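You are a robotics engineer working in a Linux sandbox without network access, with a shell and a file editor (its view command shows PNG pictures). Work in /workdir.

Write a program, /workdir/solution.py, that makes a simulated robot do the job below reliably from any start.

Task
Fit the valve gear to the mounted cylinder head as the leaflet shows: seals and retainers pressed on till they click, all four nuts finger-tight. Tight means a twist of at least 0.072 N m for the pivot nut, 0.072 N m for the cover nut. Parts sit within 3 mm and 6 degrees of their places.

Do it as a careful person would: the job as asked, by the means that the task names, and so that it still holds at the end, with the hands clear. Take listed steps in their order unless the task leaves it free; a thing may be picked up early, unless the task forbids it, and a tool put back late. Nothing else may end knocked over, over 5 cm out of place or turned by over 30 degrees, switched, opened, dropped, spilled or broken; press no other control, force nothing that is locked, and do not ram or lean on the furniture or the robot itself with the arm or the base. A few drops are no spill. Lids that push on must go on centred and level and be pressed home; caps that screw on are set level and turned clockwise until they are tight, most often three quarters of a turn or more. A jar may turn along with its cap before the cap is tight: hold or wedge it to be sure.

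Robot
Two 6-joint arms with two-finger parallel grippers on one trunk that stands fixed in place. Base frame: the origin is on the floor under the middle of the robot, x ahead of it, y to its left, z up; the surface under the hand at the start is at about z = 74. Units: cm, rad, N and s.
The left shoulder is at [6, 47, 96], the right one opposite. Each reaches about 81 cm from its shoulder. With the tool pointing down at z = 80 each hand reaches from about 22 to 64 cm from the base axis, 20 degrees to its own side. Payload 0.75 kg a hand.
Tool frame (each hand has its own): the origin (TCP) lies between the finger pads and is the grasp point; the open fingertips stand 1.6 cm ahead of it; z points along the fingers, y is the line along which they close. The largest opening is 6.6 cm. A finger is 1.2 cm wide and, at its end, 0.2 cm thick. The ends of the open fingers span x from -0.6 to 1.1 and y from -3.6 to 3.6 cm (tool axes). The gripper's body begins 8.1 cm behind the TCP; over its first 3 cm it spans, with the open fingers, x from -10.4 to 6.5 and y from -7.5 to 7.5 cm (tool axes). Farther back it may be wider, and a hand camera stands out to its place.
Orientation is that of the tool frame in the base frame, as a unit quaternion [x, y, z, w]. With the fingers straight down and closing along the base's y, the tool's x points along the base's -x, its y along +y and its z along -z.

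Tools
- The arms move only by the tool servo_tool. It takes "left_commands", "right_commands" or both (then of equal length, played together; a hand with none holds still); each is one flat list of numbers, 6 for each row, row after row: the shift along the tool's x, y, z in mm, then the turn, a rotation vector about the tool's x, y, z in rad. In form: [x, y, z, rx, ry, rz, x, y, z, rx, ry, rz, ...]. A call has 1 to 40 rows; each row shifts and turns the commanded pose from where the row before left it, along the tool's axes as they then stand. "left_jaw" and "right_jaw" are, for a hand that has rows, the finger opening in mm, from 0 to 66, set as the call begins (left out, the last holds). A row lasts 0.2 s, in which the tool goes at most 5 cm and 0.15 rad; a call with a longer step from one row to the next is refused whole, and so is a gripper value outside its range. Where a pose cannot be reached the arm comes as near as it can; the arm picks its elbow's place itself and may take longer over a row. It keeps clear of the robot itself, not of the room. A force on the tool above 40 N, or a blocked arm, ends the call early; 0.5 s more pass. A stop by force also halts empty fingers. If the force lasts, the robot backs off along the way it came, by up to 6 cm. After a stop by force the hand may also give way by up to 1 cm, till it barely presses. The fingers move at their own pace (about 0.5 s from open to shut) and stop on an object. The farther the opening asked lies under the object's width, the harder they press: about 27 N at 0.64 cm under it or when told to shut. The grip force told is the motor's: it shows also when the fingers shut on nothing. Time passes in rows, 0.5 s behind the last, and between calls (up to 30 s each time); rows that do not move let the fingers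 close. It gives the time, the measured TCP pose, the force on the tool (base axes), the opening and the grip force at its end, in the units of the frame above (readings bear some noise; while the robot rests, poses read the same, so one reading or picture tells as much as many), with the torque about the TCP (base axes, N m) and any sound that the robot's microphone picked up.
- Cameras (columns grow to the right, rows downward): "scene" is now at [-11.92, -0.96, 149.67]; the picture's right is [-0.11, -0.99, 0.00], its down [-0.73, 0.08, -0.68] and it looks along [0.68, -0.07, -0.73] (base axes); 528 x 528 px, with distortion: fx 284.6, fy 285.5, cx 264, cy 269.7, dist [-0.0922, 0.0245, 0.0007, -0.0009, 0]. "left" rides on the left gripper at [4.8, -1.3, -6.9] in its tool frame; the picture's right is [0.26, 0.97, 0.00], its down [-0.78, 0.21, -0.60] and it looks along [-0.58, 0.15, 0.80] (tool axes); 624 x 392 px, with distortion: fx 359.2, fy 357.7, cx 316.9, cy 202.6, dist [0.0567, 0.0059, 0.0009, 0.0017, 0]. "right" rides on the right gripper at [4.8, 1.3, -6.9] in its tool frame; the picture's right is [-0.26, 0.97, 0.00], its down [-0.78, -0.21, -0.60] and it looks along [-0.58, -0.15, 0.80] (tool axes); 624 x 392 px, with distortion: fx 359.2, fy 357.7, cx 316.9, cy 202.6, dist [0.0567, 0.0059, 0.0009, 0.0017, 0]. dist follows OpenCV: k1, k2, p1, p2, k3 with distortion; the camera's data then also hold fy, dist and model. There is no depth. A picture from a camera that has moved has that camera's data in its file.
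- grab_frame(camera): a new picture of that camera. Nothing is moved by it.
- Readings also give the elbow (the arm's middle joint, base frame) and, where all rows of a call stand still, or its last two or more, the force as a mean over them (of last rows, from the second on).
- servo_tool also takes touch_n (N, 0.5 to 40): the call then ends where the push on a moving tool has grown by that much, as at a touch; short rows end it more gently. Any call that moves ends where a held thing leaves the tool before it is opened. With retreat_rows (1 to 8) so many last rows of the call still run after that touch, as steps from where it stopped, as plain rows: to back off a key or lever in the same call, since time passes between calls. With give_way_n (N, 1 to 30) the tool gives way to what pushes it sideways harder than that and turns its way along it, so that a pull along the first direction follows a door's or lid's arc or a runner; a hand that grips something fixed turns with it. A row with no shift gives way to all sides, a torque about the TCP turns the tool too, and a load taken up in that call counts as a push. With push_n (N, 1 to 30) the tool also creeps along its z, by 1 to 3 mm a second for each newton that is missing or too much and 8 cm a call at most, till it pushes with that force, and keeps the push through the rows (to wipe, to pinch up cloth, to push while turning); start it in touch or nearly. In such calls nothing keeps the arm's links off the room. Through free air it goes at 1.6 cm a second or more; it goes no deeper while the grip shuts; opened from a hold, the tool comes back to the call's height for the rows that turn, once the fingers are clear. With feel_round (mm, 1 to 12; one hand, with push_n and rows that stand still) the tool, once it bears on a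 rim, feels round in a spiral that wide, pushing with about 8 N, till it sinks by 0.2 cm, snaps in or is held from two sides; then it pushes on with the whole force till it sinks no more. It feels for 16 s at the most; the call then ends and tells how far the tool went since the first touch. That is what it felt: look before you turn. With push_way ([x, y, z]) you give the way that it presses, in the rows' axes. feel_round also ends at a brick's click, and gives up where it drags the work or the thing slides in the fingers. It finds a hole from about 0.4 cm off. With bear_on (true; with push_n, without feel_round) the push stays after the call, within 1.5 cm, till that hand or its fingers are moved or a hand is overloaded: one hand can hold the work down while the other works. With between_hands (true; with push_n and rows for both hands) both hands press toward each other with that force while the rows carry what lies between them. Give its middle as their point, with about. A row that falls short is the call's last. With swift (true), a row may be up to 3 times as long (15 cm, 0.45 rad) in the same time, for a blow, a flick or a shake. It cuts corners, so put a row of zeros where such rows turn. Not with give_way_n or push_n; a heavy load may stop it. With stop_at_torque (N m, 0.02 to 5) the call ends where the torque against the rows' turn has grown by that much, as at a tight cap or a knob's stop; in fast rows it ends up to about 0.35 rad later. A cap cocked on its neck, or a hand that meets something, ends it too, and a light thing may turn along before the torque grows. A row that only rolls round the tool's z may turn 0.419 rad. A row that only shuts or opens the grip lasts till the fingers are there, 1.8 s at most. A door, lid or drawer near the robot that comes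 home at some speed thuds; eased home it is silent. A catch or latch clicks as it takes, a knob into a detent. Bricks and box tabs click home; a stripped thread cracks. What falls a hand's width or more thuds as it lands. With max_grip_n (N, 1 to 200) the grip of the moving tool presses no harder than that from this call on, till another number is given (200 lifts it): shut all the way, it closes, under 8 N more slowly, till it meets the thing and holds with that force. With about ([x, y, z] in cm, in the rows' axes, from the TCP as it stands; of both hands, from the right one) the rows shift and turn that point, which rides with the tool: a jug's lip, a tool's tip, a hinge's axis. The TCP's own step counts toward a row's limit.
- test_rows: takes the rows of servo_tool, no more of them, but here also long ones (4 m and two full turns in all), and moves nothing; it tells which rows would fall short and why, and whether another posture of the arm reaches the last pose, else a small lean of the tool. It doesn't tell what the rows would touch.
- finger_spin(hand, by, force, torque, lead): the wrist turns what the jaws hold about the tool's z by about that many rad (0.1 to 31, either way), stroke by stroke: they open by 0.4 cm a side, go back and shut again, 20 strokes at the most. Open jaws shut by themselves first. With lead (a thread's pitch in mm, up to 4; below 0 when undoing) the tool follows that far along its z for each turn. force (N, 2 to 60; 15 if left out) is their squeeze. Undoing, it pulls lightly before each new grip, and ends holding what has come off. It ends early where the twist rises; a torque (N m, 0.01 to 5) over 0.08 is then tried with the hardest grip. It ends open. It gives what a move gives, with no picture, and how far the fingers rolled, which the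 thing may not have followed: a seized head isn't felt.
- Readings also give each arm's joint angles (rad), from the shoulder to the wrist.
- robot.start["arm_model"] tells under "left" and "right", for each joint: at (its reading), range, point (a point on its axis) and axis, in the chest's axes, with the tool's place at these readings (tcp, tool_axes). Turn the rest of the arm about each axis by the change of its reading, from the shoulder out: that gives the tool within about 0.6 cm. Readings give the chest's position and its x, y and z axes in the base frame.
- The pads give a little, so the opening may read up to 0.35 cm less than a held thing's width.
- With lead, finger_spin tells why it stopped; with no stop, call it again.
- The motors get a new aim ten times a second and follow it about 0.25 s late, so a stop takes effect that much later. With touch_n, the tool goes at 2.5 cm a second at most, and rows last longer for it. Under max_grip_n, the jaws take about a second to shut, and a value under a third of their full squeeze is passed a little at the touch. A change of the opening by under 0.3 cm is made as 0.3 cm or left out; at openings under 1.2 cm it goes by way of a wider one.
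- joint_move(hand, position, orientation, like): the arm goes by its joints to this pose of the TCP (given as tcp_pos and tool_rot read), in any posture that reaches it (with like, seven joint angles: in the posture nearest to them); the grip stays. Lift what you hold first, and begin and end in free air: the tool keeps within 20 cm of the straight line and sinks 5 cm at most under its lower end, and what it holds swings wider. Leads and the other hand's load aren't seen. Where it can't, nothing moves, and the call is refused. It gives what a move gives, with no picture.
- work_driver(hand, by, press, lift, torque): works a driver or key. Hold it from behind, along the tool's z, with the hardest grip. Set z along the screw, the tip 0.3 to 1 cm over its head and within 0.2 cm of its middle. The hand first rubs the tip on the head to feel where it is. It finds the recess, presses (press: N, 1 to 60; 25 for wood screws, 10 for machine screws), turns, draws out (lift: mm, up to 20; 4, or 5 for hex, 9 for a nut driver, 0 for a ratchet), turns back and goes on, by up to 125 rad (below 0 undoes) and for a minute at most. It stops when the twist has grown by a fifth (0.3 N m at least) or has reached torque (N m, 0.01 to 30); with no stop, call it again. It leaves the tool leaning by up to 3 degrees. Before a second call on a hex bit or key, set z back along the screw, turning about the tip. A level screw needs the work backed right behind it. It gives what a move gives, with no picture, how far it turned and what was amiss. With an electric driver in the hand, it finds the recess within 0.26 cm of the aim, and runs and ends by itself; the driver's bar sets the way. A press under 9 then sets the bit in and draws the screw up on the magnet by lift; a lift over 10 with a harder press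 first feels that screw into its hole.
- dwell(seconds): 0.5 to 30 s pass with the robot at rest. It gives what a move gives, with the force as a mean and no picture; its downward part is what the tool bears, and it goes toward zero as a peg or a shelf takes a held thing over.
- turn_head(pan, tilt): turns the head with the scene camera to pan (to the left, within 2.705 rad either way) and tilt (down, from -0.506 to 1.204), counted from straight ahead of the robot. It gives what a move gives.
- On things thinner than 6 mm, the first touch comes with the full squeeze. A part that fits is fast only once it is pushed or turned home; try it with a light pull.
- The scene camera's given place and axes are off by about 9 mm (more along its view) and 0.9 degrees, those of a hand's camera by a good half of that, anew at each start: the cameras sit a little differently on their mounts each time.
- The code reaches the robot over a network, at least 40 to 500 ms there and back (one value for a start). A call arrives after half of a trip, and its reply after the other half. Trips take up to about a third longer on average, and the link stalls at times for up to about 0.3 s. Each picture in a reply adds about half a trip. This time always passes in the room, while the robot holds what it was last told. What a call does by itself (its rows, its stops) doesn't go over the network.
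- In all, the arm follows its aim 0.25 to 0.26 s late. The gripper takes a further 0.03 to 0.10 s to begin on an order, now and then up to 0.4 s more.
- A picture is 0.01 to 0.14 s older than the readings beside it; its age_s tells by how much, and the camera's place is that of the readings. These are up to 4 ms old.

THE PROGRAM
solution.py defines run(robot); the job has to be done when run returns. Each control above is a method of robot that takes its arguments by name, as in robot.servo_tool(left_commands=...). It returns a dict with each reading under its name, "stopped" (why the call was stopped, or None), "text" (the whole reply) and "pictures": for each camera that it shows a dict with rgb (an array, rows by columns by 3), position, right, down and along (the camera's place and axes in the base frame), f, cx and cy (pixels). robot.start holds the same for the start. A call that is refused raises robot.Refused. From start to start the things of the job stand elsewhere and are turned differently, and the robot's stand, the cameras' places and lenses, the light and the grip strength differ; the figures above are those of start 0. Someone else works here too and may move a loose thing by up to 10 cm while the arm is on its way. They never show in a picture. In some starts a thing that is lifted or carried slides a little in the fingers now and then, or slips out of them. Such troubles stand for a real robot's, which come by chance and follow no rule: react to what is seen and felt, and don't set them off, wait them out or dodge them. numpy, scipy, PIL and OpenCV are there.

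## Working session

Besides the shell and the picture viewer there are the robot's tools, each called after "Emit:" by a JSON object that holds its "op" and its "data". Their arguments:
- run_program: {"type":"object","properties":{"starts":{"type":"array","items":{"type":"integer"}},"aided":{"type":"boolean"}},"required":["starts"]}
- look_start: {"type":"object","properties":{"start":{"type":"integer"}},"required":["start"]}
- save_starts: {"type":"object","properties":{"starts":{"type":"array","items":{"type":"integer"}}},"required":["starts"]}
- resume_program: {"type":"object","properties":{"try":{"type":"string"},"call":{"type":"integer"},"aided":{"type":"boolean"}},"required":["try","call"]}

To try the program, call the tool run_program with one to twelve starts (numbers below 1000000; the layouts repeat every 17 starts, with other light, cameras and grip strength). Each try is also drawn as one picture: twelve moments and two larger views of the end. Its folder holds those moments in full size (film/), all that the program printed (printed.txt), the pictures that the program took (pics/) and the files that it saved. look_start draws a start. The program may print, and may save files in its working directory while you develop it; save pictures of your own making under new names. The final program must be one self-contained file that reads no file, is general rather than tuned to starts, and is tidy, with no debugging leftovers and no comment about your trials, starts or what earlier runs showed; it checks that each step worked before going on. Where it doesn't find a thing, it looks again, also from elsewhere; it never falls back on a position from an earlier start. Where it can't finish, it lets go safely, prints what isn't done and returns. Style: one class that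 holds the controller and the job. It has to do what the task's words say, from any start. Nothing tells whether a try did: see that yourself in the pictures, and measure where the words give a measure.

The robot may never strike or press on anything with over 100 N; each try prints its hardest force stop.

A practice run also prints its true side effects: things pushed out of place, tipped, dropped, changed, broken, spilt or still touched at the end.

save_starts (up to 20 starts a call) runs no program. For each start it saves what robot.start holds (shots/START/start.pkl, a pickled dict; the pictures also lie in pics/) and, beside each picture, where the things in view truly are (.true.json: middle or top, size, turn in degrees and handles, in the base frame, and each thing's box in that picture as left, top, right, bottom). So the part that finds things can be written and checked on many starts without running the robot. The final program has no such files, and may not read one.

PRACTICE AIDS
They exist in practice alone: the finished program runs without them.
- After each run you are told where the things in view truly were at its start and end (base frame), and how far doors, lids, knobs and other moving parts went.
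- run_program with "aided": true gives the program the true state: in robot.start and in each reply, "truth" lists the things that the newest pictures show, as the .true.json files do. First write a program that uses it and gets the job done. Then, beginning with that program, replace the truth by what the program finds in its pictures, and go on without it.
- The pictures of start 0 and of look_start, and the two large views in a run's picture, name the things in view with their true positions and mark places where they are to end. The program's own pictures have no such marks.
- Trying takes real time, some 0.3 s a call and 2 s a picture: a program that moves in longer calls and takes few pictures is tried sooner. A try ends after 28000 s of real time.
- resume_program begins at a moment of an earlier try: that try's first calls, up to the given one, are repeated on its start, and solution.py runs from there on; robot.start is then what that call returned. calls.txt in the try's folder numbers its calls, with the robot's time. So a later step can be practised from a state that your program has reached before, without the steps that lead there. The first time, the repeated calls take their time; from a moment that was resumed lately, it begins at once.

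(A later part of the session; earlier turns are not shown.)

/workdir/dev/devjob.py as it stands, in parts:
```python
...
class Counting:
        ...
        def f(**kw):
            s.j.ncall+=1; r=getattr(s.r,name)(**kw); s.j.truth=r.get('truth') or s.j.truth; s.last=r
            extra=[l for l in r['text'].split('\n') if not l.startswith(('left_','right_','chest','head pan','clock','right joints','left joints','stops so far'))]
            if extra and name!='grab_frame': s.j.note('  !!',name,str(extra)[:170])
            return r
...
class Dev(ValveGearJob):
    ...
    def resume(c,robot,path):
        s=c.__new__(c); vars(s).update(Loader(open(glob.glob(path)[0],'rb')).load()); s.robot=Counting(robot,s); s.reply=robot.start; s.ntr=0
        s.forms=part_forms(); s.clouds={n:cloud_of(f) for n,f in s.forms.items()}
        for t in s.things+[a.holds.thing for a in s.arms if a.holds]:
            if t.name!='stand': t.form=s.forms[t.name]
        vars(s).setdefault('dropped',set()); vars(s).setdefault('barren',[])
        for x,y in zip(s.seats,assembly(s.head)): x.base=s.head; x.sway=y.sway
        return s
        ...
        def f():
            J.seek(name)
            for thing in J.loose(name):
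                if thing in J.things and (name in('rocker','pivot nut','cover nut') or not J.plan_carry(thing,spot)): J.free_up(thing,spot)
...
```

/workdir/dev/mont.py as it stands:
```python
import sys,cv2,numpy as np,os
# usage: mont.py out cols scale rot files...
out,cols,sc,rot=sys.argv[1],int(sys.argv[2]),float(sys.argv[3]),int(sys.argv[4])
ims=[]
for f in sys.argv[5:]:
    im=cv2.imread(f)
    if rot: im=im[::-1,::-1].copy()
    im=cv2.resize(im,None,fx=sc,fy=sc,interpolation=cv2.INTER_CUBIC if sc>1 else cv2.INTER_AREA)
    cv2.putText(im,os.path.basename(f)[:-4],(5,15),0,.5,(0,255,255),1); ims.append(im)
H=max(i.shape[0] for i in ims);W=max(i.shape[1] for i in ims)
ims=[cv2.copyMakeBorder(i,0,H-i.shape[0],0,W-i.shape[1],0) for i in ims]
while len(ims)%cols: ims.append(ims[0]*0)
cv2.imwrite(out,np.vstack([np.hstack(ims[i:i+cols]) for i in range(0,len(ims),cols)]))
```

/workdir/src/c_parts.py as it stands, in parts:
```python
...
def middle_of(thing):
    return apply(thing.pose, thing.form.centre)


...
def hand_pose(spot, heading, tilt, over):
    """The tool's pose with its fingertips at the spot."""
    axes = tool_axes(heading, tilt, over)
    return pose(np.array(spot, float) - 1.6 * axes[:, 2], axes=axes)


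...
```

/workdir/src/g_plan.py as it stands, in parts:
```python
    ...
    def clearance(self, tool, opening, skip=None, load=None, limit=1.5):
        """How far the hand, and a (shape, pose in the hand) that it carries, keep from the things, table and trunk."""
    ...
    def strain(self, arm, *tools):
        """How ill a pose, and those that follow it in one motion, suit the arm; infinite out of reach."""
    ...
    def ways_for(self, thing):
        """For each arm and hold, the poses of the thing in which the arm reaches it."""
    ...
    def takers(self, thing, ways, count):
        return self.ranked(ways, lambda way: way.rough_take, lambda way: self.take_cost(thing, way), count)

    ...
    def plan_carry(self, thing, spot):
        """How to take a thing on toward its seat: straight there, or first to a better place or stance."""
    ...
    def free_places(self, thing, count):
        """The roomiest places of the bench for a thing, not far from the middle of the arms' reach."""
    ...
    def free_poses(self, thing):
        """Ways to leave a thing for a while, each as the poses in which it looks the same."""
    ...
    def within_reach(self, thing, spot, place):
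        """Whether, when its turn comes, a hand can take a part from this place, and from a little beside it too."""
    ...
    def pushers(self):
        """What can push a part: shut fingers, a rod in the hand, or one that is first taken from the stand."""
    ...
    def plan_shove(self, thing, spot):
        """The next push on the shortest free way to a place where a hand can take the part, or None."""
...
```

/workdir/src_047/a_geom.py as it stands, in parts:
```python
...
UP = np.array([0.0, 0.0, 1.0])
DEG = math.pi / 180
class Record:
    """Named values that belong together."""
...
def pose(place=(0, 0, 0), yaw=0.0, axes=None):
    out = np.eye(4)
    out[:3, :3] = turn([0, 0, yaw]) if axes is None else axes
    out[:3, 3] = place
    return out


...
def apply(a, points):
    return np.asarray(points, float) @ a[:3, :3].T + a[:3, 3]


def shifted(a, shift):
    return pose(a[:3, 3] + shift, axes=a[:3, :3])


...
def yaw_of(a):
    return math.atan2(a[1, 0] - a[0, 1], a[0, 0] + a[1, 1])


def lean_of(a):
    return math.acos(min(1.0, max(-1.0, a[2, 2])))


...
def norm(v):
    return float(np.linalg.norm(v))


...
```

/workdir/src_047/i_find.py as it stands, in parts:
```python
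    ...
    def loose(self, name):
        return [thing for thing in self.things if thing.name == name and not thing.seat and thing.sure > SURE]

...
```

```bash
cd /workdir; cat src/i_find.py
```

```text
    # ------------------------------------------------------------------------- finding

    def spot_in_scene(self, view, name, places, spread, reach):
        """The best fit of a big thing in the scene camera's picture, from these first guesses."""
        form, fits = self.forms[name], []
        for start in sweep(view, form, places, reach, keep=12):
            foot = on_plane(view, project(view, apply(start, form.centre)), TABLE + form.centre[2])
            guess = pose(foot - about_z(yaw_of(start)) @ form.centre, yaw_of(start))
            fits.append(fit(view, form, guess, spread, reach=5))
        return max(fits, key=lambda f: f.score * min(f.length, 100))

    def find_head(self):
        """Finds the cylinder head, and the leaflet behind it, with the scene camera."""
        for pan, tilt, yaws in ((None, None, 20), (0, 0.85, 60), (0.35, 0.9, 180), (-0.35, 0.9, 180)):
            if pan is not None:
                self.call("turn_head", pan=pan, tilt=tilt)
            view = view_of(self.robot.grab_frame(camera="scene")["pictures"]["scene"], upright=False)
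            places = [pose([x, y, TABLE], yaw * DEG) for x in (36, 48, 60) for y in range(-36, 37, 12)
                      for yaw in range(-yaws, yaws + 1, 20)]
            found = self.spot_in_scene(view, "head", places, [1.5, 1.5, 1.0, 0.02, 0.02, 0.2], 26)
            if found.score > 0.6:
                break
        else:
            raise Trouble("the cylinder head is not in sight")
        place = pose([*found.pose[:2, 3], TABLE], yaw_of(found.pose))
        view.pose = place @ inv(found.pose) @ view.pose
        places = [place @ pose([x, y, 0], yaw * DEG) for x in (22, 30) for y in (-12, 0, 12) for yaw in range(-20, 21, 4)]
        board = self.spot_in_scene(view, "leaflet", places, [2.0, 2.0, 0.3, 0.01, 0.01, 0.1], 24)
        self.head = self.new_thing("head", place)
        self.seats = assembly(self.head)
        self.things = [self.head] + [self.new_thing("leaflet", board.pose)] * (board.score > 0.55)
        self.note("head", place[:2, 3], found.score, "leaflet", board.pose[:2, 3], board.score)

    def learn_arm(self, arm):
        """Looks at the head from several sides, to find the camera's mount and what the arm's readings miss."""
        middle, views = apply(self.head.pose, 9 * UP), []
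        radial = bearing(middle - arm.links.shoulder)
        for distance, swerve, tilt, over, opening in ((34, 0, 10, 0, 6.6), (26, -0.5, 38, 1, 4.5), (22, 0.6, 35, 1, 6.6),
                                                      (24, 0.5, 15, 0, 6.6), (24, -0.4, 20, 0, 3.5), (28, 0.9, 30, 1, 5.5),
                                                      (28, 0.2, 25, 0, 2.5)):
            goals = [self.aim_at(arm, middle, distance + more * (1 - over) / 2, radial + swerve * arm.side,
                                 (tilt + more) * DEG, over) for more in range(0, 40, 4)]
            goal = next((goal for goal in goals if self.strain(arm, goal) < 3), None)
            if goal is not None:
                self.travel(arm, goal, opening)
                views.append(self.look(arm))
            if len(views) >= 4 and self.find_mount(arm, views):
                break
        else:
            raise Trouble(f"the {arm.name} camera does not show the fingers")
        for least in (0.6, 0.5):
            views = [view for view in views if not self.sight(view, self.head, least)]
        if not any(s.arm is arm for s in self.sightings):
            raise Trouble(f"the {arm.name} camera does not show the head")

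    def coverage(self, view):
        """How well a view shows each spot of the table."""
        spots = self.table.reshape(-1, 3)
        tall = [(thing.form, thing.pose) for thing in self.things if thing.name in ("head", "cover", "stand", "leaflet")]
        clear = cv2.erode(sees(view, spots, margin=0.1).reshape(self.table.shape[:2]).astype(np.uint8), np.ones((3, 3)))
        seen = clear.ravel() > 0
        seen[seen] = sees(Record(**{**vars(view), "held": []}), spots[seen], tall)
        return seen * np.clip((42 - np.linalg.norm(spots - view.pose[:3, 3], axis=1)) / 12, 0, 1)

    def list_lookouts(self):
        """Lays a grid over the table and lists the poses from which the hands can overlook it."""
        self.table = apply(self.head.pose, [[(x, y, 0.5) for y in range(-40, 41, 2)] for x in range(-26, 19, 2)])
        self.lookouts = []
        for arm in self.arms:
            view = Record(**{**vars(arm.view), "held": [(fingers_form(6.6), inv(arm.mount))]})
            for point, swerve, (tilt, over) in itertools.product(self.table[2::4, 2::4].reshape(-1, 3), (-0.8, 0, 0.8),
                                                                 ((35, 1), (50, 1), (0, 0))):
                tool = self.aim_at(arm, point, 29, bearing(point - arm.links.shoulder) + swerve, tilt * DEG, over)
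                if self.strain(arm, tool) < 2 and tool[0, 3] > 20 and self.clearance(tool, 6.6, limit=3.0) >= 3.0:
                    view.pose = tool @ arm.mount
                    self.lookouts.append(Record(arm=arm, tool=tool, shows=self.coverage(view), used=0))

    def explore(self, interest, enough, looks):
        """Looks, so many times at most, where there is most of interest left to see, till that is enough."""
        for _ in range(looks):
            if enough(interest):
                break
            self.lookouts.sort(key=lambda out: -out.shows @ interest * 0.4 ** out.used * (1 - 0.35 * out.arm.parked))
            lookout = next((out for out in self.lookouts if self.room(out.arm, out.tool, 6.6) >= 1.5), None)
            if lookout is None:
                break
            lookout.used += 1
            self.travel(lookout.arm, lookout.tool, None if lookout.arm.holds else 6.6)
            view = self.look(lookout.arm)
            for thing in self.scan(view):
                if self.wanted()[thing.name]:
                    self.examine(thing, view)
            interest = interest * (1 - 0.85 * self.coverage(view))
            self.note("explored", lookout.arm.name, interest.sum(), dict(self.wanted()))

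    def read_colours(self, view):
        """Adds to a view its tints, and the pixels in which the bench, or what lies on it, can be seen."""
        view.open = view.valid & ~np.any([mask_of(view, form, view.pose @ place, 0.08) for form, place in view.held], 0)
        for thing in self.things:
            if thing.name in ("head", "leaflet", "stand") or thing.base:
                view.open &= ~mask_of(view, thing.form, thing.pose, 0.3)
        spots = np.round(project(view, self.table[3:-2].reshape(-1, 3))).astype(int)
        spots = spots[np.all((spots >= 0) & (spots < view.size), 1)]
        spots = spots[view.open[spots[:, 1], spots[:, 0]]]
        samples = view.smooth[spots[:, 1], spots[:, 0]]
        for room in (2.5, 1.0):
            green, blue, _ = hues_of(samples, view.arm.bench)
            wooden = (np.abs(green) < 0.06 * room) & (np.abs(blue) < 0.15 * room)
            if wooden.sum() >= 15:
                view.arm.bench = np.median(samples[wooden], 0)
        view.tints = tints_of(view, view.arm.bench)

    def proposals(self, view, name, free):
        """The places on the bench round which there is enough of a thing's tint."""
        form, (tint, share, _) = self.forms[name], LOOKS[name]
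        gap = 0.08 + form.radius / 14
        grid = apply(self.head.pose, np.stack(np.meshgrid(np.arange(-27, 19, gap), np.arange(-44, 44, gap), form.centre[2]), -1)[:, :, 0])
        pixels = project(view, grid).astype(np.float32)
        density = cv2.remap((view.tints[tint] & free).astype(np.float32), pixels[..., 0], pixels[..., 1], cv2.INTER_LINEAR)
        density = cv2.GaussianBlur(density, (0, 0), 0.6 * form.radius / gap)
        least = share * (0.06 if name in ("gasket", "sticks", "rod") else 0.2)
        peaks = np.argwhere((density == cv2.dilate(density, np.ones((11, 11)))) & (density > least))
        peaks = peaks[np.argsort(-density[peaks[:, 0], peaks[:, 1]])[:8]]
        return [grid[row, column] * [1, 1, 0] + TABLE * UP for row, column in peaks]

    def judge(self, view, name, found, free):
        """Adds to a fit how sure it is: enough of the thing shows, it has its tints, and the bench lies round it."""
        form, (tint, share, _), usual = self.forms[name], LOOKS[name], usual_score(name, found.pose)
        whole, corners = mask_of(view, form, found.pose, -0.04), project(view, apply(found.pose, form.corners))
        inner, ring = whole & free, swell(whole, 6) & ~swell(whole, 3) & free
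        shown = np.all((corners > 0) & (corners < view.size), 1).mean() * inner.sum() / (whole.sum() + 1)
        tinted = view.tints[tint][inner].sum() / (inner.sum() + 1) / share
        alone = view.tints["bench"][ring].sum() / (ring.sum() + 1)
        found.name, found.mask, found.shown, found.tinted, found.alone = name, inner, shown, tinted, alone
        found.sure = found.score / usual * min(tinted, 1) * min(alone / 0.65, 1) * min(shown / 0.5, 0.6 + 0.4 * shown)
        if lean_of(found.pose) > 1:
            found.sure *= min(alone / 0.8, 1) * min(shown / 0.85, 1)
        for index, tint in MARKS.get(name, ()):
            mark = mask_of(view, shape(form.solids[index:index + 1]), found.pose, -0.04) & free
            found.sure *= min(0.75 + 0.8 * view.tints[tint][mark].sum() / (mark.sum() + 10), 1)
        return found

    def detect(self, view, name, stance, point, free, others):
        """The best fit of a thing that lies in this stance near a point of the bench, with how sure it is."""
        form, height = self.forms[name], apply(stance, self.forms[name].centre)[2]
        period = PERIOD[name] if abs(stance[2, 2]) > 0.99 else 2 * math.pi
        places = [pose(point, yaw) @ stance for yaw in np.arange(0, period or 0.1, min(15 * DEG, 1.0 / form.radius))]
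        reach = (0.4 + 0.5 * form.radius) * view.f / norm(point - view.pose[:3, 3])
        spread = np.maximum(self.new_thing(name, stance, 1.0).spread, [0, 0, 0.25, 0.015, 0.015, 0])
        best = Record(name=name, sure=0.0)
        for start in sweep(view, form, places, reach, others, keep=2 + len(places) // 6):
            middle = on_plane(view, project(view, apply(start, form.centre)), TABLE + height)
            guess = pose(middle - height * UP, yaw_of(start @ inv(stance))) @ stance
            found = fit(view, form, guess, spread, others, reach=5, tries=12)
            found.rest = pose([*apply(found.pose, form.centre)[:2], TABLE], yaw_of(found.pose @ inv(stance))) @ stance
            best = max(best, self.judge(view, name, found, free), key=lambda f: f.sure)
        return best

    def detect_all(self, view, names):
        """The things of these kinds that a view shows on the bench."""
        self.read_colours(view)
        hull = cv2.convexHull(np.argwhere(~swell(~(view.tints["bench"] & view.open), 4))[:, ::-1].astype(np.int32))
        if hull is None:
            return []
        free = view.open & (cv2.fillConvexPoly(np.zeros(view.open.shape, np.uint8), hull, 1) > 0)
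        others, finds, unknown = [(self.head.form, self.head.pose)], [], self.unknown_in(view) if self.dropped else None
        for group in (BIG, SMALL):
            trials = [(name, stance, free & unknown if lean_of(stance) > 1 else free) for name in group if name in names
                      for stance in stances_of(name, self.forms[name], name in self.dropped and self.wanted()[name] > 0)]
            rivals = [self.detect(view, name, stance, point, pixels, others) for name, stance, pixels in trials
                      for point in self.proposals(view, name, pixels)]
            for found in sorted(rivals, key=lambda f: -f.sure - 0.1 * (f.name in ("plate", "rocker"))):
                if found.sure > 0.55 and (found.mask & free).sum() > 0.6 * found.mask.sum():
                    free = free & ~swell(found.mask, 2)
                    others.append((self.forms[found.name], found.pose))
                    finds.append(found)
        return finds

    def unknown_in(self, view):
        """The pixels that show neither a finger nor any known thing."""
        fingers = shape(fingers_form(round(view.opening, 1), True).solids[:-4], 3.0)
        masks = [mask_of(view, thing.form, thing.pose, 0.8 if thing.base or thing.name == "leaflet" else 0.15)
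                 for thing in self.things if thing.sure > SURE]
        return view.open & ~np.any([*masks, mask_of(view, fingers, self.tool(view.arm, view.q), 0.2)], 0)

    def cup_shows(self, view, place):
        """How well a rocker's brass cap and the steel collar under it show where this pose puts them."""
        form, agree = self.forms["rocker"], []
        for solids, brass in (((1, 4), True), ((5,), False)):
            points = apply(place, cloud_of(shape([form.solids[k] for k in solids]), 0.12))
            u, v = np.round(project(view, points[sees(view, points, [(form, place)])])).astype(int).T
            agree += list(view.tints["brass"][v, u] == brass)
        return np.mean([0.5, *agree])

    def weigh_stances(self, view, thing):
        """The best fit of a part in each way that it can lie, with the weight that a view gives to it."""
        self.read_colours(view)
        name, others, middle = thing.name, self.blockers(view, thing), middle_of(thing) * [1, 1, 0] + TABLE * UP
        free = self.unknown_in(view)
        points = [middle] + [point for point in self.proposals(view, name, free) if norm(point - middle) < 2.0][:1]
        finds = [max((self.detect(view, name, stance, point, free, others) for point in points), key=lambda f: f.sure)
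                 for stance in stances_of(name, thing.form, True)]
        region = swell(np.any([found.mask for found in finds if found.sure] + [~free & free], 0), 2) & free
        for found in finds:
            found.weight = found.sure and found.sure * explained(view, outline(view, thing.form, found.pose, others), region)
            if name == "rocker" and found.sure:
                found.weight *= 0.4 + self.cup_shows(view, found.pose)
        return finds

    def likeliest_stance(self, thing, views):
        """The toppled or upright part that these views show best."""
        rounds = [self.weigh_stances(view, thing) for view in views]
        best, sure = (0.0, thing), max([found.sure for finds in rounds for found in finds], default=thing.sure)
        for finds in zip(*rounds):
            middles = [apply(found.rest, thing.form.centre) for found in finds if found.sure] or [0.0]
            weight = sum(f.weight for f in finds) / (1 + 2 * max(norm(middles[0] - middles[-1]) - 0.5, 0) ** 2)
            best = max(best, (weight, max(finds, key=lambda f: f.sure)), key=lambda row: row[0])
        return self.new_thing(thing.name, best[1].rest, 0.5, sure)

    def trace_rod(self, rod, views):
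        """Of the rods that the first view shows on the same line, flat, raised or leaning, the one that all views show best."""
        middle, along, half = middle_of(rod), rod.pose[:3, 2], rod.form.centre[2]
        ray = views[0].pose[:3, 3] - middle
        pivot, places = unit(np.cross(along, ray)), []
        for shift in np.arange(-4, 4.1, 1.0):
            places += [shifted(rod.pose, shift * along + ray * height / ray[2]) for height in (0, 0.9, 3.4)]
            for side, angle in itertools.product((1, -1), np.arange(4, 50, 4) * DEG):
                axes = turn(pivot * (side * angle + (side < 0) * math.pi)) @ rod.pose[:3, :3]
                places.append(pose(middle + (shift - side * half) * along, axes=axes))
        for view in views:
            self.read_colours(view)

        def worth(place, view, spread, tries):
            found = fit(view, rod.form, place, spread, self.blockers(view, Record(form=rod.form, pose=place)), 6, tries=tries)
            inner = mask_of(view, rod.form, found.pose, -0.04) & view.open
            found.sure = found.score / usual_score("rod", place) * min(view.tints["steel"][inner].sum() / (0.3 * inner.sum() + 1), 1)
            found.worth = (found.sure - 0.6) * found.length * norm(place[:3, 3] - view.pose[:3, 3])
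            return found

        spread = np.array([0.2, 0.2, 0.15, 0.025, 0.025, 0.025])
        rows = [[worth(place, view, spread, 4) for view in views] for place in places]
        place, fits = max(zip(places, rows), key=lambda row: sum(f.worth for f in row[1]) * (0.9 + 0.1 * (row[0][2, 2] < 0.02)))
        info = np.diag(spread ** -2) + sum(f.info for f in fits)
        place = nudged(place, np.linalg.solve(info, sum(f.info @ step_between(place, f.measured) for f in fits)))
        found = self.new_thing("rod", place, 0.5, sorted(f.sure for f in fits)[-min(2, len(fits))])
        found.spread[2:] = 0.1, 0.03, 0.03, 0.1
        return found

    def examine(self, thing, first):
        """Looks from two more sides at what may be a toppled part, and notes it as it lies."""
        if any(name == thing.name and norm(point - middle_of(thing)) < 2.0 for name, point in self.barren):
            return
        views = []
        for arm, tool in self.side_views(thing)[:2]:
            self.travel(arm, tool, 6.6)
            views.append(self.look(arm))
            self.sight(views[-1], self.head, 0.55)
        found = self.trace_rod(thing, [first, *views]) if thing.name == "rod" else self.likeliest_stance(thing, views)
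        self.note("   examined", thing.name, middle_of(thing), middle_of(found), found.sure, lean_of(found.pose) / DEG, self.true_near(thing.name, thing.pose))
        if found.sure > SURE - 0.08:
            found.sure = max(found.sure, SURE + 0.03)
            self.admit(found)
        else:
            self.barren.append((thing.name, middle_of(thing)))

    def strays(self):
        """The things that lie on the bench by themselves."""
        return [thing for thing in self.things if thing.name in LOOKS and not thing.seat and not thing.base]

    def loose(self, name):
        return [thing for thing in self.things if thing.name == name and not thing.seat and thing.sure > SURE]

    def needed(self):
        return collections.Counter(spot.name for spot in self.seats if not spot.part)

    def wanted(self):
        """How many parts of each kind are still to be found."""
        held = collections.Counter(arm.holds.thing.name for arm in self.arms if arm.holds)
        return self.needed() - held - collections.Counter({name: len(self.loose(name)) for name in self.needed()})

    def clash(self, first, second):
        """Whether two things cannot both be where they are believed to be."""
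        apart = norm((middle_of(first) - middle_of(second))[:2])
        if first.name == second.name and (first.name in BIG or apart < 1.1):
            return True
        return ({first.name, second.name} != {"gasket", "sticks"}
                and gap_to(first.form, apply(inv(first.pose) @ second.pose, self.clouds[second.name])) < -0.05)

    def admit(self, new):
        """Adds a thing to the list, unless a surer one is in its way."""
        rivals = [thing for thing in self.strays() if self.clash(new, thing)]
        if all(new.sure > rival.sure for rival in rivals):
            for rival in rivals:
                self.forget(rival)
            self.things.append(self.new_thing("stand", new.pose, 0.7) if new.name == "rack" and new.sure > SURE else new)

    def scan(self, view):
        """Brings the list of things on the bench up to date with a view; returns the finds that need a closer look."""
        self.sight(view, self.head, 0.55)
        names, rods, doubtful = [*self.needed(), "sticks"], self.wanted()["rod"], []
        if rods and not any(thing.name == "stand" for thing in self.things):
            names, self.forms["rack"] = names + ["rack"], stand_form((2, -2)[:rods])
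        finds = [self.new_thing(found.name, found.rest, 0.7, found.sure) for found in self.detect_all(view, names)]
        self.note("   finds", [(t.name, round(float(t.sure), 2), round(lean_of(t.pose) / DEG)) for t in finds])
        for thing in self.strays():
            points = apply(thing.pose, thing.form.corners)
            plain = sees(view, points, self.blockers(view, thing), 0.3).all() and norm(points[0] - view.pose[:3, 3]) < 38
            found = any(new.name == thing.name and norm(middle_of(new) - middle_of(thing)) < 1.2 for new in finds)
            if plain and not found and not has_toppled(thing):
                thing.sure *= 0.7
                if thing.sure < 0.5:
                    self.forget(thing)
        for new in finds:
            if new.name not in self.dropped or new.name not in TOPPLED:
                self.admit(new)
            elif not any(self.clash(new, thing) for thing in self.loose(new.name)):
                doubtful += [new] * bool(new.sure > SURE - 0.07 or new.name == "rod")
        self.find_rods(view)
        return doubtful

    def find_rods(self, view):
        """Notes the rods that a view shows in the stand."""
        for hole in self.free_holes():
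            place = hole.base.pose @ hole.place
            found = fit(view, self.forms["rod"], place, [0.2, 0.2, 0.2, 0.02, 0.02, 0.001], [(self.forms["stand"], hole.base.pose)])
            if self.wanted()["rod"] and found.score > 0.55 + 0.1 * min(self.shunned["rod"], 2) and found.length > 16:
                self.leave_on(hole, hole.place)

    def survey(self):
        spots = self.table[..., 0].size
        self.explore(np.ones(spots), lambda interest: not self.wanted() and interest.sum() < 0.2 * spots, 22)

    def look_for_lost(self):
        """Looks round the place where something was lost, till all parts are accounted for."""
        if self.lost_at is not None:
            interest = np.exp(-np.sum((self.table - self.lost_at)[..., :2] ** 2, -1).ravel() / 150) + 0.02
            self.lost_at = None
            self.explore(interest, lambda _: not self.wanted(), 6)

    def seek(self, name):
        """Makes sure that a loose part of this kind is known, if need be by looking all over the bench."""
        self.look_for_lost()
        self.explore(np.ones(self.table[..., 0].size), lambda _: self.loose(name), 14)
        if not self.loose(name):
            self.dropped.add(name)
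            raise Trouble(f"the {name} is nowhere to be seen")

    def get_ready(self):
        for arm in self.arms:
            self.sync(arm, arm.q)
        for arm in self.arms:
            self.park(arm)
        self.find_head()
        for arm in self.arms:
            self.learn_arm(arm)
        self.list_lookouts()
```

```bash
cd /workdir; cat > /tmp/w2.py <<'E'
import os; os.environ['OMP_NUM_THREADS']='1'
import sys; sys.path.insert(0,'/workdir/dev'); exec(open('/workdir/dev/devjob.py').read())
os.chdir('/tmp')
J=Dev.resume(Record(start={'clock':0}),'/workdir/runs/%s/ck_%s.pkl'%tuple(sys.argv[1:3])); J.note=lambda *a:print('   ',*[np.round(x,2) if isinstance(x,(float,np.ndarray)) else x for x in a])
for t in J.things: print(t.name,middle_of(t).round(1),round(yaw_of(t.pose)/DEG),round(float(t.sure),2))
spot=J.seats[int(sys.argv[3])]
for thing in J.loose(spot.name):
    ways=J.ways_for(thing); print(thing.pose[:2,3],'reach',sum(bool(w.taking) for w in ways),'takers',[(round(c,1),w.arm.name,w.hold.kind) for c,w in J.takers(thing,ways,4)])
    t0=time.time(); p=J.plan_carry(thing,spot); print('plan',p and p.cost,time.time()-t0)
    if not p:
        print('free',[f[:2].round(1) for f in J.free_places(thing,11)], len(J.free_poses(thing)))
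        print('within',J.within_reach(thing,spot,thing.pose)); t0=time.time(); print(J.plan_shove(thing,spot) is not None,time.time()-t0)
E
python3 /tmp/w2.py 048_start88 06 6; python3 /tmp/w2.py 047_start93 10 10
```

```text
head [55.6  6.2 82. ] -1 1.0
leaflet [78.8 -0.2 86. ] -13 1.0
sticks [ 58.  -14.3  74.4] 179 1.05
rocker [42.7 -9.2 74.5] -11 1.06
stand [45.9 28.4 75.7] 179 1.0
pivot nut [53.5 15.3 74.6] 13 1.11
cover nut [41.1 11.3 74.5] 19 1.01
rod [45.9 26.4 79.9] 179 1.0
rod [46.  30.4 79.9] 179 1.0
plate [ 44.7 -18.5  74.8] -8 1.06
cover nut [58.7 20.3 74.5] -4 1.05
spring [50.6 23.6 75.5] 0 1.08
spring [42.3 20.9 75.5] 0 1.08
seal [63.2 20.2 74.4] 0 1.08
rocker [ 34.6 -14.5  74.5] -111 1.07
retainer [45.2 -4.2 74.4] 0 1.15
retainer [35.   4.4 74.4] 0 1.13
seal [37.1 -0.7 74.4] 0 1.13
cover [60.9 36.2 77.5] 171 1.11
pivot nut [ 35.  -22.2  74.6] 37 1.02
gasket [57.7 -9.7 74.6] 1 1.05
[ 43.6  -18.37] reach 790 takers [(np.float64(0.0), 'right', (1.6, -0.0, -1.5707963267948966, 0, 0)), (np.float64(0.0), 'right', (1.6, 0.0, 1.5707963267948966, 1, 0)), (np.float64(0.0), 'right', (1.6, 0, 0, 0, 0)), (np.float64(0.0), 'right', (1.6, 0, 3.141592653589793, 1, 0))]
plan None 2.449188232421875
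free [array([ 42. , -17.5]), array([42.3,  4.5]), array([36.6, 26.6]), array([ 46.5, -17.5]), array([36.4, 16.6]), array([ 43.4, -21.5]), array([36.6, 32.6]), array([ 41.9, -27.5]), array([ 47.9, -21.5]), array([ 46.4, -25.5]), array([38.2, 36.6])] 264
within True
      shove option 1.5 -1 0.0
True 8.482664585113525
head [50.7  1.7 82. ] 0 1.0
leaflet [76.5  4.8 87.8] 8 1.0
sticks [ 53.5 -18.9  74.4] 0 0.97
stand [40.8 23.8 79.6] 0 1.0
cover nut [40.1  0.3 74.5] 14 1.11
cover [53.  29.8 77.5] -97 1.13
rocker [59.3 -1.4 74.5] 71 0.94
pivot nut [ 27.1 -23.3  74.6] 24 1.0
gasket [ 54.  -14.8  74.5] 175 0.97
pivot nut [39.  11.1 74.6] 12 0.75
cover nut [58.  11.8 74.5] 34 1.11
seal [48.   3.9 83.4] -60 1.0
seal [48.  -0.4 83.4] 0 1.0
spring [48.   3.9 83.9] -40 1.0
spring [48.  -0.4 84. ] -60 1.0
retainer [48.   3.9 85.6] -50 1.0
retainer [48.  -0.5 85.6] 0 1.0
plate [51.8  1.7 84.1] 0 1.0
rod [53.   3.8 81.2] -30 1.0
rod [53.1 -0.5 80.9] -90 1.0
rocker [50.7  3.9 86.5] 0 1.0
[59.28 -1.32] reach 4 takers []
plan None 0.035477399826049805
free [array([32., -1.]), array([35., -5.]), array([33.5,  5. ]), array([36.5, -9. ]), array([30.5, -5. ]), array([ 37.9, -13. ]), array([32.,  9.]), array([32., -9.]), array([ 33.4, -13. ]), array([ 36.4, -17. ]), array([30.5, 13. ])] 264
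within False
      shove option 3.0 -68 inf
False 1.5368621349334717
```

```bash
cd /workdir; ls -d runs/*_start8 runs/*_start25 runs/*_start42 runs/*_start59 runs/*_start76 2>/dev/null; for d in $(ls -d runs/*_start8 runs/*_start25 runs/*_start42 runs/*_start59 runs/*_start76 2>/dev/null); do echo $d; grep -E "PLAN rocker|SHOVE|shove option|before|after" $d/log.txt | cut -c1-170 | head -14; done; grep -E "PLAN rocker|SHOVE|shove option|before|after|TROUBLE" runs/047_start93/log.txt | cut -c1-170 | head -20
```

```text
runs/014_start8
runs/045_start76
runs/014_start8
runs/045_start76
713 #309   shove option 3.0 -68 8.3
713 #309   shove option 4.5 -90 inf
713 #309 SHOVE rocker [59.68 -1.7 ] [ 1.71 -4.16  0.  ] right rod 70.0 True
713 #309   before TRUE [-18.7 -14.9   0. ] yaw -35 tilt 0
773 #334   after TRUE [ 9.1 -3.2  0. ] yaw 67 tilt 0 expected [11.01 -6.79]
773 #334   shove option 3.0 -68 inf
1028 #413   shove option 3.0 -68 inf
1283 #501 PLAN rocker [ 31.5 -13.3] left t25 A c2.9 at[0. 0.] h-36>0 
1341 #531   shove option 3.0 -68 inf
1345 #532   shove option 3.0 -68 inf
1348 #533   shove option 3.0 -68 inf
1352 #534   shove option 3.0 -68 inf
1355 #535   shove option 3.0 -68 inf
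1359 #536   shove option 3.0 -68 inf
675 #292   shove option 3.0 -68 inf
754 #326   shove option 3.0 -68 inf
825 #355 PLAN rocker [ 31.37 -13.14] left t25 A c2.8 at[0. 0.] h-36>0 
861 #377   shove option 3.0 -68 inf
861 #377 TROUBLE no hand can take the rocker
865 #378   shove option 3.0 -68 inf
865 #378 TROUBLE no hand can take the rocker
868 #379   shove option 3.0 -68 inf
868 #379 TROUBLE no hand can take the rocker
871 #380   shove option 3.0 -68 inf
871 #380 TROUBLE no hand can take the rocker
874 #381   shove option 3.0 -68 inf
874 #381 TROUBLE no hand can take the rocker
877 #382   shove option 3.0 -68 inf
877 #382 TROUBLE no hand can take the rocker
880 #383   shove option 3.0 -68 inf
880 #383 TROUBLE no hand can take the rocker
883 #384   shove option 3.0 -68 inf
883 #384 TROUBLE no hand can take the rocker
886 #385   shove option 3.0 -68 infgrep: runs/014_start8/log.txt: No such file or directory
```

```bash
cd /workdir; cat > /tmp/w3.py <<'E'
import os; os.environ['OMP_NUM_THREADS']='1'
import sys; sys.path.insert(0,'/workdir/dev'); exec(open('/workdir/dev/devjob.py').read())
os.chdir('/tmp')
J=Dev.resume(Record(start={'clock':0}),'/workdir/runs/%s/ck_%s.pkl'%tuple(sys.argv[1:3])); J.note=lambda *a:print('   ',*[np.round(x,2) if isinstance(x,(float,np.ndarray)) else x for x in a])
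thing=max(J.loose('rocker'),key=lambda t:t.pose[0,3]); print(thing.pose[:2,3],yaw_of(thing.pose)/DEG,J.head.pose[:2,3])
L=J.arms[0].links; print(norm(L.upper),L.fore,L.hand,L.shoulder, [np.degrees(a.error[:6]).round(1) for a in J.arms])
for x,w in ((0,1.7),(-1.5,1.15),(-2.5,.95)):
 for arm in J.arms:
  for way in (0,math.pi):
   for skew in (-45,-30,-15,0,15,30,45):
    row=[]
    for tilt in range(30,71,5):
     for over in (0,1):
      g=hand_pose([x,0,max(.22,.56*math.sin(tilt*DEG)+.1)],way+skew*DEG,tilt*DEG,over); T=thing.pose@g
      s=J.strain(arm,T,shifted(T,1.8*UP))
      if s<math.inf: row.append('%d%s s%.1f c%.2f'%(tilt,'AB'[over],s,J.clearance(T,w+.9,thing)))
    if row: print(x,arm.name,round(way/DEG),skew,' | '.join(row))
E
python3 /tmp/w3.py 047_start93 10
```

```text
[59.28 -1.32] 70.83674390451414 [50.26  1.73]
30.589506346366807 30.00129663864547 19.971054053304247 [ 6.02 47.   95.99] [array([-0.1, -0.4,  0.1, -0.7, -1.4,  1.1]), array([ 0.8,  0.3, -0.2, -2.6, -0.2,  0.1])]
0 left 180 45 50A s0.4 c-1.50 | 50B s0.4 c-1.50 | 55A s0.6 c-1.50 | 55B s0.7 c-1.79 | 60A s0.7 c-1.59 | 60B s0.8 c-3.12 | 65A s0.6 c-2.46 | 65B s0.7 c-4.43
0 right 0 -45 35A s0.1 c-1.75 | 35B s0.1 c-1.75 | 40A s0.3 c-1.71 | 40B s0.2 c-1.71 | 45A s0.7 c-1.62 | 45B s0.7 c-1.62 | 50A s1.1 c-1.60 | 50B s1.0 c-1.50 | 55A s1.3 c-2.13 | 55B s1.2 c-1.79 | 60A s1.2 c-2.14 | 60B s1.2 c-3.12 | 65A s1.0 c-2.46 | 65B s1.0 c-4.43 | 70A s0.7 c-3.31 | 70B s0.8 c-5.71
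0 right 0 -30 35A s0.0 c-1.50 | 40A s0.4 c-1.50 | 45A s1.0 c-1.50
0 right 0 -15 35A s0.2 c-1.49 | 35B s0.2 c-1.49 | 40A s0.3 c-1.49 | 40B s0.2 c-1.50 | 45A s0.7 c-1.49 | 45B s0.7 c-1.49 | 50A s1.1 c-1.50 | 50B s1.1 c-1.50 | 55A s1.3 c-1.29 | 55B s1.3 c-1.79 | 60A s1.2 c-1.59 | 60B s1.3 c-3.12 | 65A s1.0 c-2.46 | 65B s1.1 c-4.43 | 70A s0.7 c-3.31 | 70B s0.8 c-5.71
0 right 0 0 45A s0.3 c-0.92 | 45B s0.2 c-0.89 | 50A s0.3 c-0.73 | 50B s0.3 c-0.73 | 55A s0.4 c-0.72 | 55B s0.4 c-1.79 | 60A s0.5 c-1.59 | 60B s0.5 c-3.12 | 65A s0.5 c-2.46 | 65B s0.5 c-4.43
-1.5 left 180 45 55A s0.7 c-2.03 | 55B s0.7 c-1.79 | 60A s0.8 c-1.88 | 60B s0.8 c-3.12
-1.5 right 0 -45 30A s0.2 c-1.50 | 30B s0.2 c-1.50 | 35A s0.1 c-1.50 | 35B s0.1 c-1.50 | 40A s0.5 c-1.50 | 40B s0.4 c-1.50 | 45A s0.9 c-1.50 | 45B s0.8 c-1.50 | 50A s1.2 c-1.50 | 50B s1.2 c-1.50 | 55A s1.3 c-1.49 | 55B s1.3 c-1.79 | 60A s1.2 c-1.59 | 60B s1.2 c-3.12 | 65A s1.0 c-2.46 | 65B s1.0 c-4.43 | 70A s0.7 c-3.31 | 70B s0.7 c-5.71
-1.5 right 0 -30 30A s0.0 c-1.32 | 35A s0.1 c-1.50 | 40A s0.6 c-1.50
-1.5 right 0 -15 30A s0.3 c-1.48 | 30B s0.2 c-1.48 | 35A s0.1 c-1.50 | 35B s0.1 c-1.50 | 40A s0.4 c-1.43 | 40B s0.4 c-1.35 | 45A s0.8 c-1.25 | 45B s0.8 c-1.11 | 50A s1.1 c-0.73 | 50B s1.1 c-0.72 | 55A s1.2 c-0.72 | 55B s1.3 c-1.79 | 60A s1.1 c-1.59 | 60B s1.2 c-3.12 | 65A s0.9 c-2.46 | 65B s1.0 c-4.43 | 70A s0.7 c-3.31 | 70B s0.7 c-5.71
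-1.5 right 0 0 35A s0.4 c-0.66 | 35B s0.3 c-0.66 | 40A s0.2 c-0.42 | 40B s0.2 c-0.42 | 45A s0.3 c-0.20 | 45B s0.3 c-0.20 | 50A s0.3 c-0.26 | 50B s0.3 c-0.45 | 55A s0.4 c-0.72 | 55B s0.4 c-1.79 | 60A s0.5 c-1.59 | 60B s0.5 c-3.12 | 65A s0.5 c-2.46 | 65B s0.5 c-4.43 | 70A s0.6 c-3.31 | 70B s0.6 c-5.71
-2.5 right 0 -45 30A s0.1 c-1.49 | 30B s0.1 c-1.49 | 35A s0.1 c-1.50 | 35B s0.1 c-1.50 | 40A s0.6 c-1.50 | 40B s0.5 c-1.50 | 45A s1.0 c-1.50 | 45B s0.9 c-1.50 | 50A s1.3 c-1.50 | 50B s1.3 c-1.50 | 55A s1.4 c-1.49 | 55B s1.4 c-1.79 | 60A s1.2 c-1.59 | 60B s1.2 c-3.12 | 65A s0.9 c-2.46 | 65B s0.9 c-4.43 | 70A s0.8 c-3.31 | 70B s0.7 c-5.71
-2.5 right 0 -30 30A s0.0 c-1.49 | 35A s0.2 c-1.50 | 40A s0.7 c-1.49
-2.5 right 0 -15 30A s0.1 c-1.34 | 30B s0.1 c-1.34 | 35A s0.1 c-1.27 | 35B s0.1 c-1.18 | 40A s0.5 c-0.83 | 40B s0.5 c-0.76 | 45A s0.9 c-0.58 | 45B s0.9 c-0.43 | 50A s1.2 c-0.35 | 50B s1.2 c-0.45 | 55A s1.2 c-0.72 | 55B s1.3 c-1.79 | 60A s1.1 c-1.59 | 60B s1.1 c-3.12 | 65A s0.8 c-2.46 | 65B s0.9 c-4.43 | 70A s0.7 c-3.31 | 70B s0.7 c-5.71
-2.5 right 0 0 30B s0.6 c-0.47 | 35A s0.2 c-0.19 | 35B s0.2 c-0.19 | 40A s0.2 c-0.26 | 40B s0.2 c-0.27 | 45A s0.3 c-0.32 | 45B s0.3 c-0.32 | 50A s0.4 c-0.32 | 50B s0.4 c-0.46 | 55A s0.4 c-0.72 | 55B s0.4 c-1.79 | 60A s0.5 c-1.59 | 60B s0.5 c-3.12 | 65A s0.5 c-2.46 | 65B s0.5 c-4.43 | 70A s0.6 c-3.31 | 70B s0.6 c-5.71
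```

```bash
cd /workdir; cat > /tmp/w4.py <<'E'
import os; os.environ['OMP_NUM_THREADS']='1'
import sys; sys.path.insert(0,'/workdir/dev'); exec(open('/workdir/dev/devjob.py').read())
os.chdir('/tmp')
J=Dev.resume(Record(start={'clock':0}),'/workdir/runs/%s/ck_%s.pkl'%tuple(sys.argv[1:3])); J.note=lambda *a:print('   ',*[np.round(x,2) if isinstance(x,(float,np.ndarray)) else x for x in a])
thing=max(J.loose('rocker'),key=lambda t:t.pose[0,3]); print(thing.pose[:2,3],yaw_of(thing.pose)/DEG,J.head.pose[:2,3])
P=J.pushers(); print(collections.Counter((p.arm.name,round(180-lean_of(p.grip)/DEG)) for p in P if p.rod))
J.things=[t for t in J.things if t is not thing]
for zg in (9.0,10.0):
 for arm in J.arms:
  print(zg,arm.name)
  for y in (5,3,1,-1,-3,-5,-7):
   row=[]
   for x in (8,9,10,11.5):
    best=(-9,)
    for tilt in range(30,76,5):
     for h in range(-100,101,10):
      for over in (0,1):
       T=hand_pose(apply(J.head.pose,[x,y-2,zg+.25]),h*DEG,tilt*DEG,over)
       if J.strain(arm,T)<math.inf: best=max(best,(round(J.clearance(T,.6),2),tilt,h,'AB'[over]))
    row.append('%-26s'%str(best).replace('np.float64',''))
   print('  y',y,*row)
E
python3 /tmp/w4.py 047_start93 07
```

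```text
[59.28 -1.32] 70.83674390451414 [50.26  1.75]
Counter({('left', 0): 4, ('left', 5): 4, ('left', 10): 4, ('left', 15): 4, ('left', 20): 4, ('left', 25): 4, ('left', 30): 4, ('left', 35): 4, ('left', 40): 4, ('left', 45): 4, ('left', 50): 4, ('left', 55): 4, ('left', 60): 4, ('left', 65): 4, ('left', 70): 4, ('left', 75): 4, ('right', 55): 2, ('right', 60): 2, ('right', 65): 2, ('right', 70): 2, ('right', 75): 2})
9.0 left
  y 5 (1.5, 75, -80, 'A')        (1.5, 75, -70, 'A')        (1.5, 75, -70, 'B')        (1.5, 75, -70, 'B')       
  y 3 ((1.5), 75, -90, 'A')      (1.5, 65, -90, 'B')        (1.5, 75, -80, 'B')        (1.5, 75, -80, 'B')       
  y 1 ((0.88), 30, -60, 'B')     (1.5, 35, -60, 'A')        ((1.27), 35, -60, 'B')     ((1.46), 40, -50, 'A')    
  y -1 ((1.04), 40, -70, 'A')     ((0.82), 40, -70, 'B')     ((1.24), 40, -60, 'A')     ((0.82), 45, -60, 'A')    
  y -3 ((0.45), 45, -70, 'A')     ((0.61), 45, -60, 'A')     ((0.61), 45, -60, 'A')     ((0.17), 50, -60, 'B')    
  y -5 ((-0.04), 50, -70, 'A')    ((-0.33), 55, -70, 'B')    ((-0.37), 50, -60, 'A')    ((-0.96), 55, -50, 'A')   
  y -7 ((-1.01), 50, -60, 'A')    ((-1.25), 50, -50, 'A')    ((-1.41), 60, -60, 'A')    ((-1.31), 60, -50, 'A')   
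9.0 right
  y 5 ((-0.15), 45, 60, 'A')     ((0.2), 45, 60, 'A')       ((0.36), 45, 50, 'A')      ((0.15), 50, 50, 'A')     
  y 3 ((0.31), 40, 60, 'A')      ((0.69), 40, 60, 'A')      ((0.62), 40, 50, 'A')      ((0.57), 45, 50, 'A')     
  y 1 ((0.88), 65, 80, 'B')      ((1.34), 70, 80, 'B')      (1.5, 75, 80, 'A')         ((1.23), 65, 70, 'B')     
  y -1 (1.5, 75, 80, 'A')         (1.5, 75, 80, 'A')         (1.5, 75, 80, 'A')         (1.5, 75, 70, 'A')        
  y -3 (1.5, 75, 90, 'A')         (1.5, 75, 80, 'A')         (1.5, 75, 80, 'A')         (1.5, 75, 80, 'A')        
  y -5 (1.5, 75, 90, 'A')         (1.5, 75, 90, 'A')         (1.5, 75, 80, 'A')         (1.5, 75, 80, 'A')        
  y -7 (1.5, 75, 90, 'A')         (1.5, 75, 90, 'A')         (1.5, 75, 90, 'A')         (1.5, 75, 80, 'A')        
10.0 left
  y 5 (1.5, 75, -80, 'A')        (1.5, 75, -70, 'A')        (1.5, 75, -70, 'B')        (1.5, 75, -70, 'B')       
  y 3 (1.5, 75, -90, 'B')        (1.5, 75, -80, 'B')        (1.5, 75, -80, 'B')        (1.5, 75, -80, 'B')       
  y 1 (1.5, 30, -50, 'B')        (1.5, 35, -60, 'A')        (1.5, 40, -60, 'A')        (1.5, 70, -80, 'B')       
  y -1 (1.5, 40, -70, 'A')        (1.5, 40, -70, 'B')        (1.5, 40, -60, 'A')        (1.5, 45, -60, 'A')       
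  y -3 ((1.07), 45, -70, 'A')     ((1.4), 45, -70, 'A')      ((1.31), 45, -60, 'A')     ((0.84), 50, -60, 'A')    
  y -5 ((0.6), 50, -70, 'A')      ((0.03), 55, -70, 'A')     ((-0.09), 50, -60, 'A')    ((-0.24), 55, -60, 'A')   
  y -7 ((-0.29), 50, -60, 'A')    ((-0.73), 50, -50, 'A')    ((-0.94), 60, -60, 'A')    ((-1.2), 60, -40, 'A')    
10.0 right
  y 5 ((0.51), 45, 70, 'B')      ((0.72), 45, 60, 'A')      ((0.36), 50, 60, 'A')      ((0.7), 50, 50, 'A')      
  y 3 ((0.91), 35, 50, 'B')      ((1.34), 40, 60, 'A')      ((0.73), 45, 60, 'A')      ((1.28), 45, 50, 'A')     
  y 1 ((1.27), 60, 80, 'A')      (1.5, 75, 80, 'B')         (1.5, 75, 80, 'B')         ((1.46), 40, 50, 'B')     
  y -1 (1.5, 75, 90, 'B')         (1.5, 75, 80, 'B')         (1.5, 75, 80, 'B')         (1.5, 75, 80, 'B')        
  y -3 (1.5, 75, 90, 'B')         (1.5, 75, 90, 'B')         (1.5, 75, 80, 'B')         (1.5, 75, 80, 'B')        
  y -5 (1.5, 75, 90, 'B')         (1.5, 75, 90, 'B')         (1.5, 75, 80, 'B')         (1.5, 75, 80, 'B')        
  y -7 (1.5, 75, 90, 'B')         (1.5, 75, 90, 'B')         (1.5, 75, 90, 'B')         (1.5, 75, 80, 'B')        
```

```bash
cd /workdir; awk '$1>=713 && $1<=775' runs/045_start76/log.txt | cut -c1-190; grep -h "rocker arm" runs/045_start76/printed.txt | head -2
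```

```text
713 #309   v74 head score 0.71 len 651 sur 1.1 mm [ 0.4 -0.1  0.1] deg [-0.3  0.4 -0.1]
713 #309 INSPECT v74 plate score 0.76 sure 0.81 len 97 seat 0.81 other 0.42 [0.43 0.   9.35] yaw -0 tilt 1 True TRUE [0.49 0.   9.4 ] yaw 0 tilt 0
713 #309 DONE plate TRUE [0.49 0.   9.4 ] yaw 0 tilt 0
713 #309 CHECKPOINT 07 call 309
713 #309   shove option 3.0 -68 8.3
713 #309   shove option 4.5 -90 inf
713 #309 SHOVE rocker [59.68 -1.7 ] [ 1.71 -4.16  0.  ] right rod 70.0 True
713 #309   before TRUE [-18.7 -14.9   0. ] yaw -35 tilt 0
728 #312   v75 stand score 0.55 len 145 sur 1.5 mm [-5.8  7.2  1.9] deg [0.4 0.5 0.3]
728 #312   v75 stand score 0.69 len 150 sur 3.2 mm [-5.1  0.6 11.2] deg [-0.6 -0.2  0.1]
728 #312   v75 cover score 0.67 len 223 sur 1.4 mm [-1.4 -0.8 -3.1] deg [ 0.2 -0.1  0.2]
732 #314   v76 stand score 0.56 len 189 sur 2.3 mm [-1.6 -0.9  2.4] deg [-0.2  0.6  0.2]
732 #314   v76 stand score 0.72 len 229 sur 2.9 mm [-1.  -3.   9.6] deg [-0.4  0.1  0.1]
740 #319 gripped rod 0.45 32.7
748 #322   v77 rod score 0.77 len 48 sur 0.4 mm [ 0.4  0.4 -0.2] deg [ 0.3 -0.2 -0. ]
748 #322   v77 rocker score 0.00 len 0 sur 0.0 mm [0. 0. 0.] deg [0. 0. 0.]
748 #322   v77 head score 0.77 len 366 sur 1.7 mm [-0.5 -0.3 -1.6] deg [0.1 0.2 0. ]
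768 #332   v78 rod score 0.71 len 48 sur 0.2 mm [0.1 0.  0.1] deg [ 0.  -0.1  0. ]
768 #332   v78 head score 0.77 len 293 sur 1.1 mm [0.5 0.8 0.4] deg [ 0.  -0.1 -0.2]
768 #332    finds [('cover nut', 1.0, 0)]
768 #332 explored right 108.89 {'rocker': 1}
773 #334   v79 rod score 0.68 len 47 sur 0.5 mm [ 0.5  1.4 -0.7] deg [ 0.8 -0.2  0. ]
773 #334   v79 head score 0.78 len 466 sur 0.8 mm [ 0.5  0.1 -0.6] deg [-0.1  0.1 -0.1]
773 #334    finds [('cover nut', 1.12, 0), ('rocker', 0.99, 0)]
773 #334 explored right 98.94 {}
773 #334   after TRUE [ 9.1 -3.2  0. ] yaw 67 tilt 0 expected [11.01 -6.79]
773 #334   shove option 3.0 -68 inf
773 #335   v80 rod score 0.66 len 47 sur 0.1 mm [ 0.1  0.2 -0.2] deg [ 0.1 -0.   0. ]
```

```bash
cd /workdir; ls runs/045_start76 | head -30; sed -n 318,336p runs/045_start76/calls.txt | cut -c1-200; python3 dev/mont.py /tmp/m.jpg 2 0.7 0 runs/045_start76/v077.jpg runs/045_start76/v078.jpg runs/045_start76/v079.jpg runs/045_start76/v076.jpg
```

```text
calls.txt
ck_00.pkl
ck_01.pkl
ck_02.pkl
ck_03.pkl
ck_04.pkl
ck_05.pkl
ck_06.pkl
ck_07.pkl
ck_08.pkl
ck_09.pkl
ck_10.pkl
ck_t01.pkl
ck_t02.pkl
ck_t03.pkl
ck_t04.pkl
ck_t05.pkl
ck_t06.pkl
ck_t07.pkl
ck_t08.pkl
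ck_t09.pkl
ck_t10.pkl
ck_t11.pkl
ck_t12.pkl
ck_t13.pkl
film
film.png
log.txt
moves.pkl
pics
318 738.2 s servo_tool
319 739.9 s servo_tool
320 742.2 s servo_tool
321 747.6 s servo_tool
322 748.0 s grab_frame
323 751.1 s servo_tool
324 753.4 s servo_tool
325 754.4 s servo_tool
326 755.5 s servo_tool
327 756.6 s servo_tool
328 757.7 s servo_tool
329 762.0 s servo_tool
330 764.8 s servo_tool
331 768.3 s servo_tool
332 768.6 s grab_frame
333 773.1 s servo_tool
334 773.4 s grab_frame
335 776.5 s grab_frame
336 787.0 s servo_tool
```

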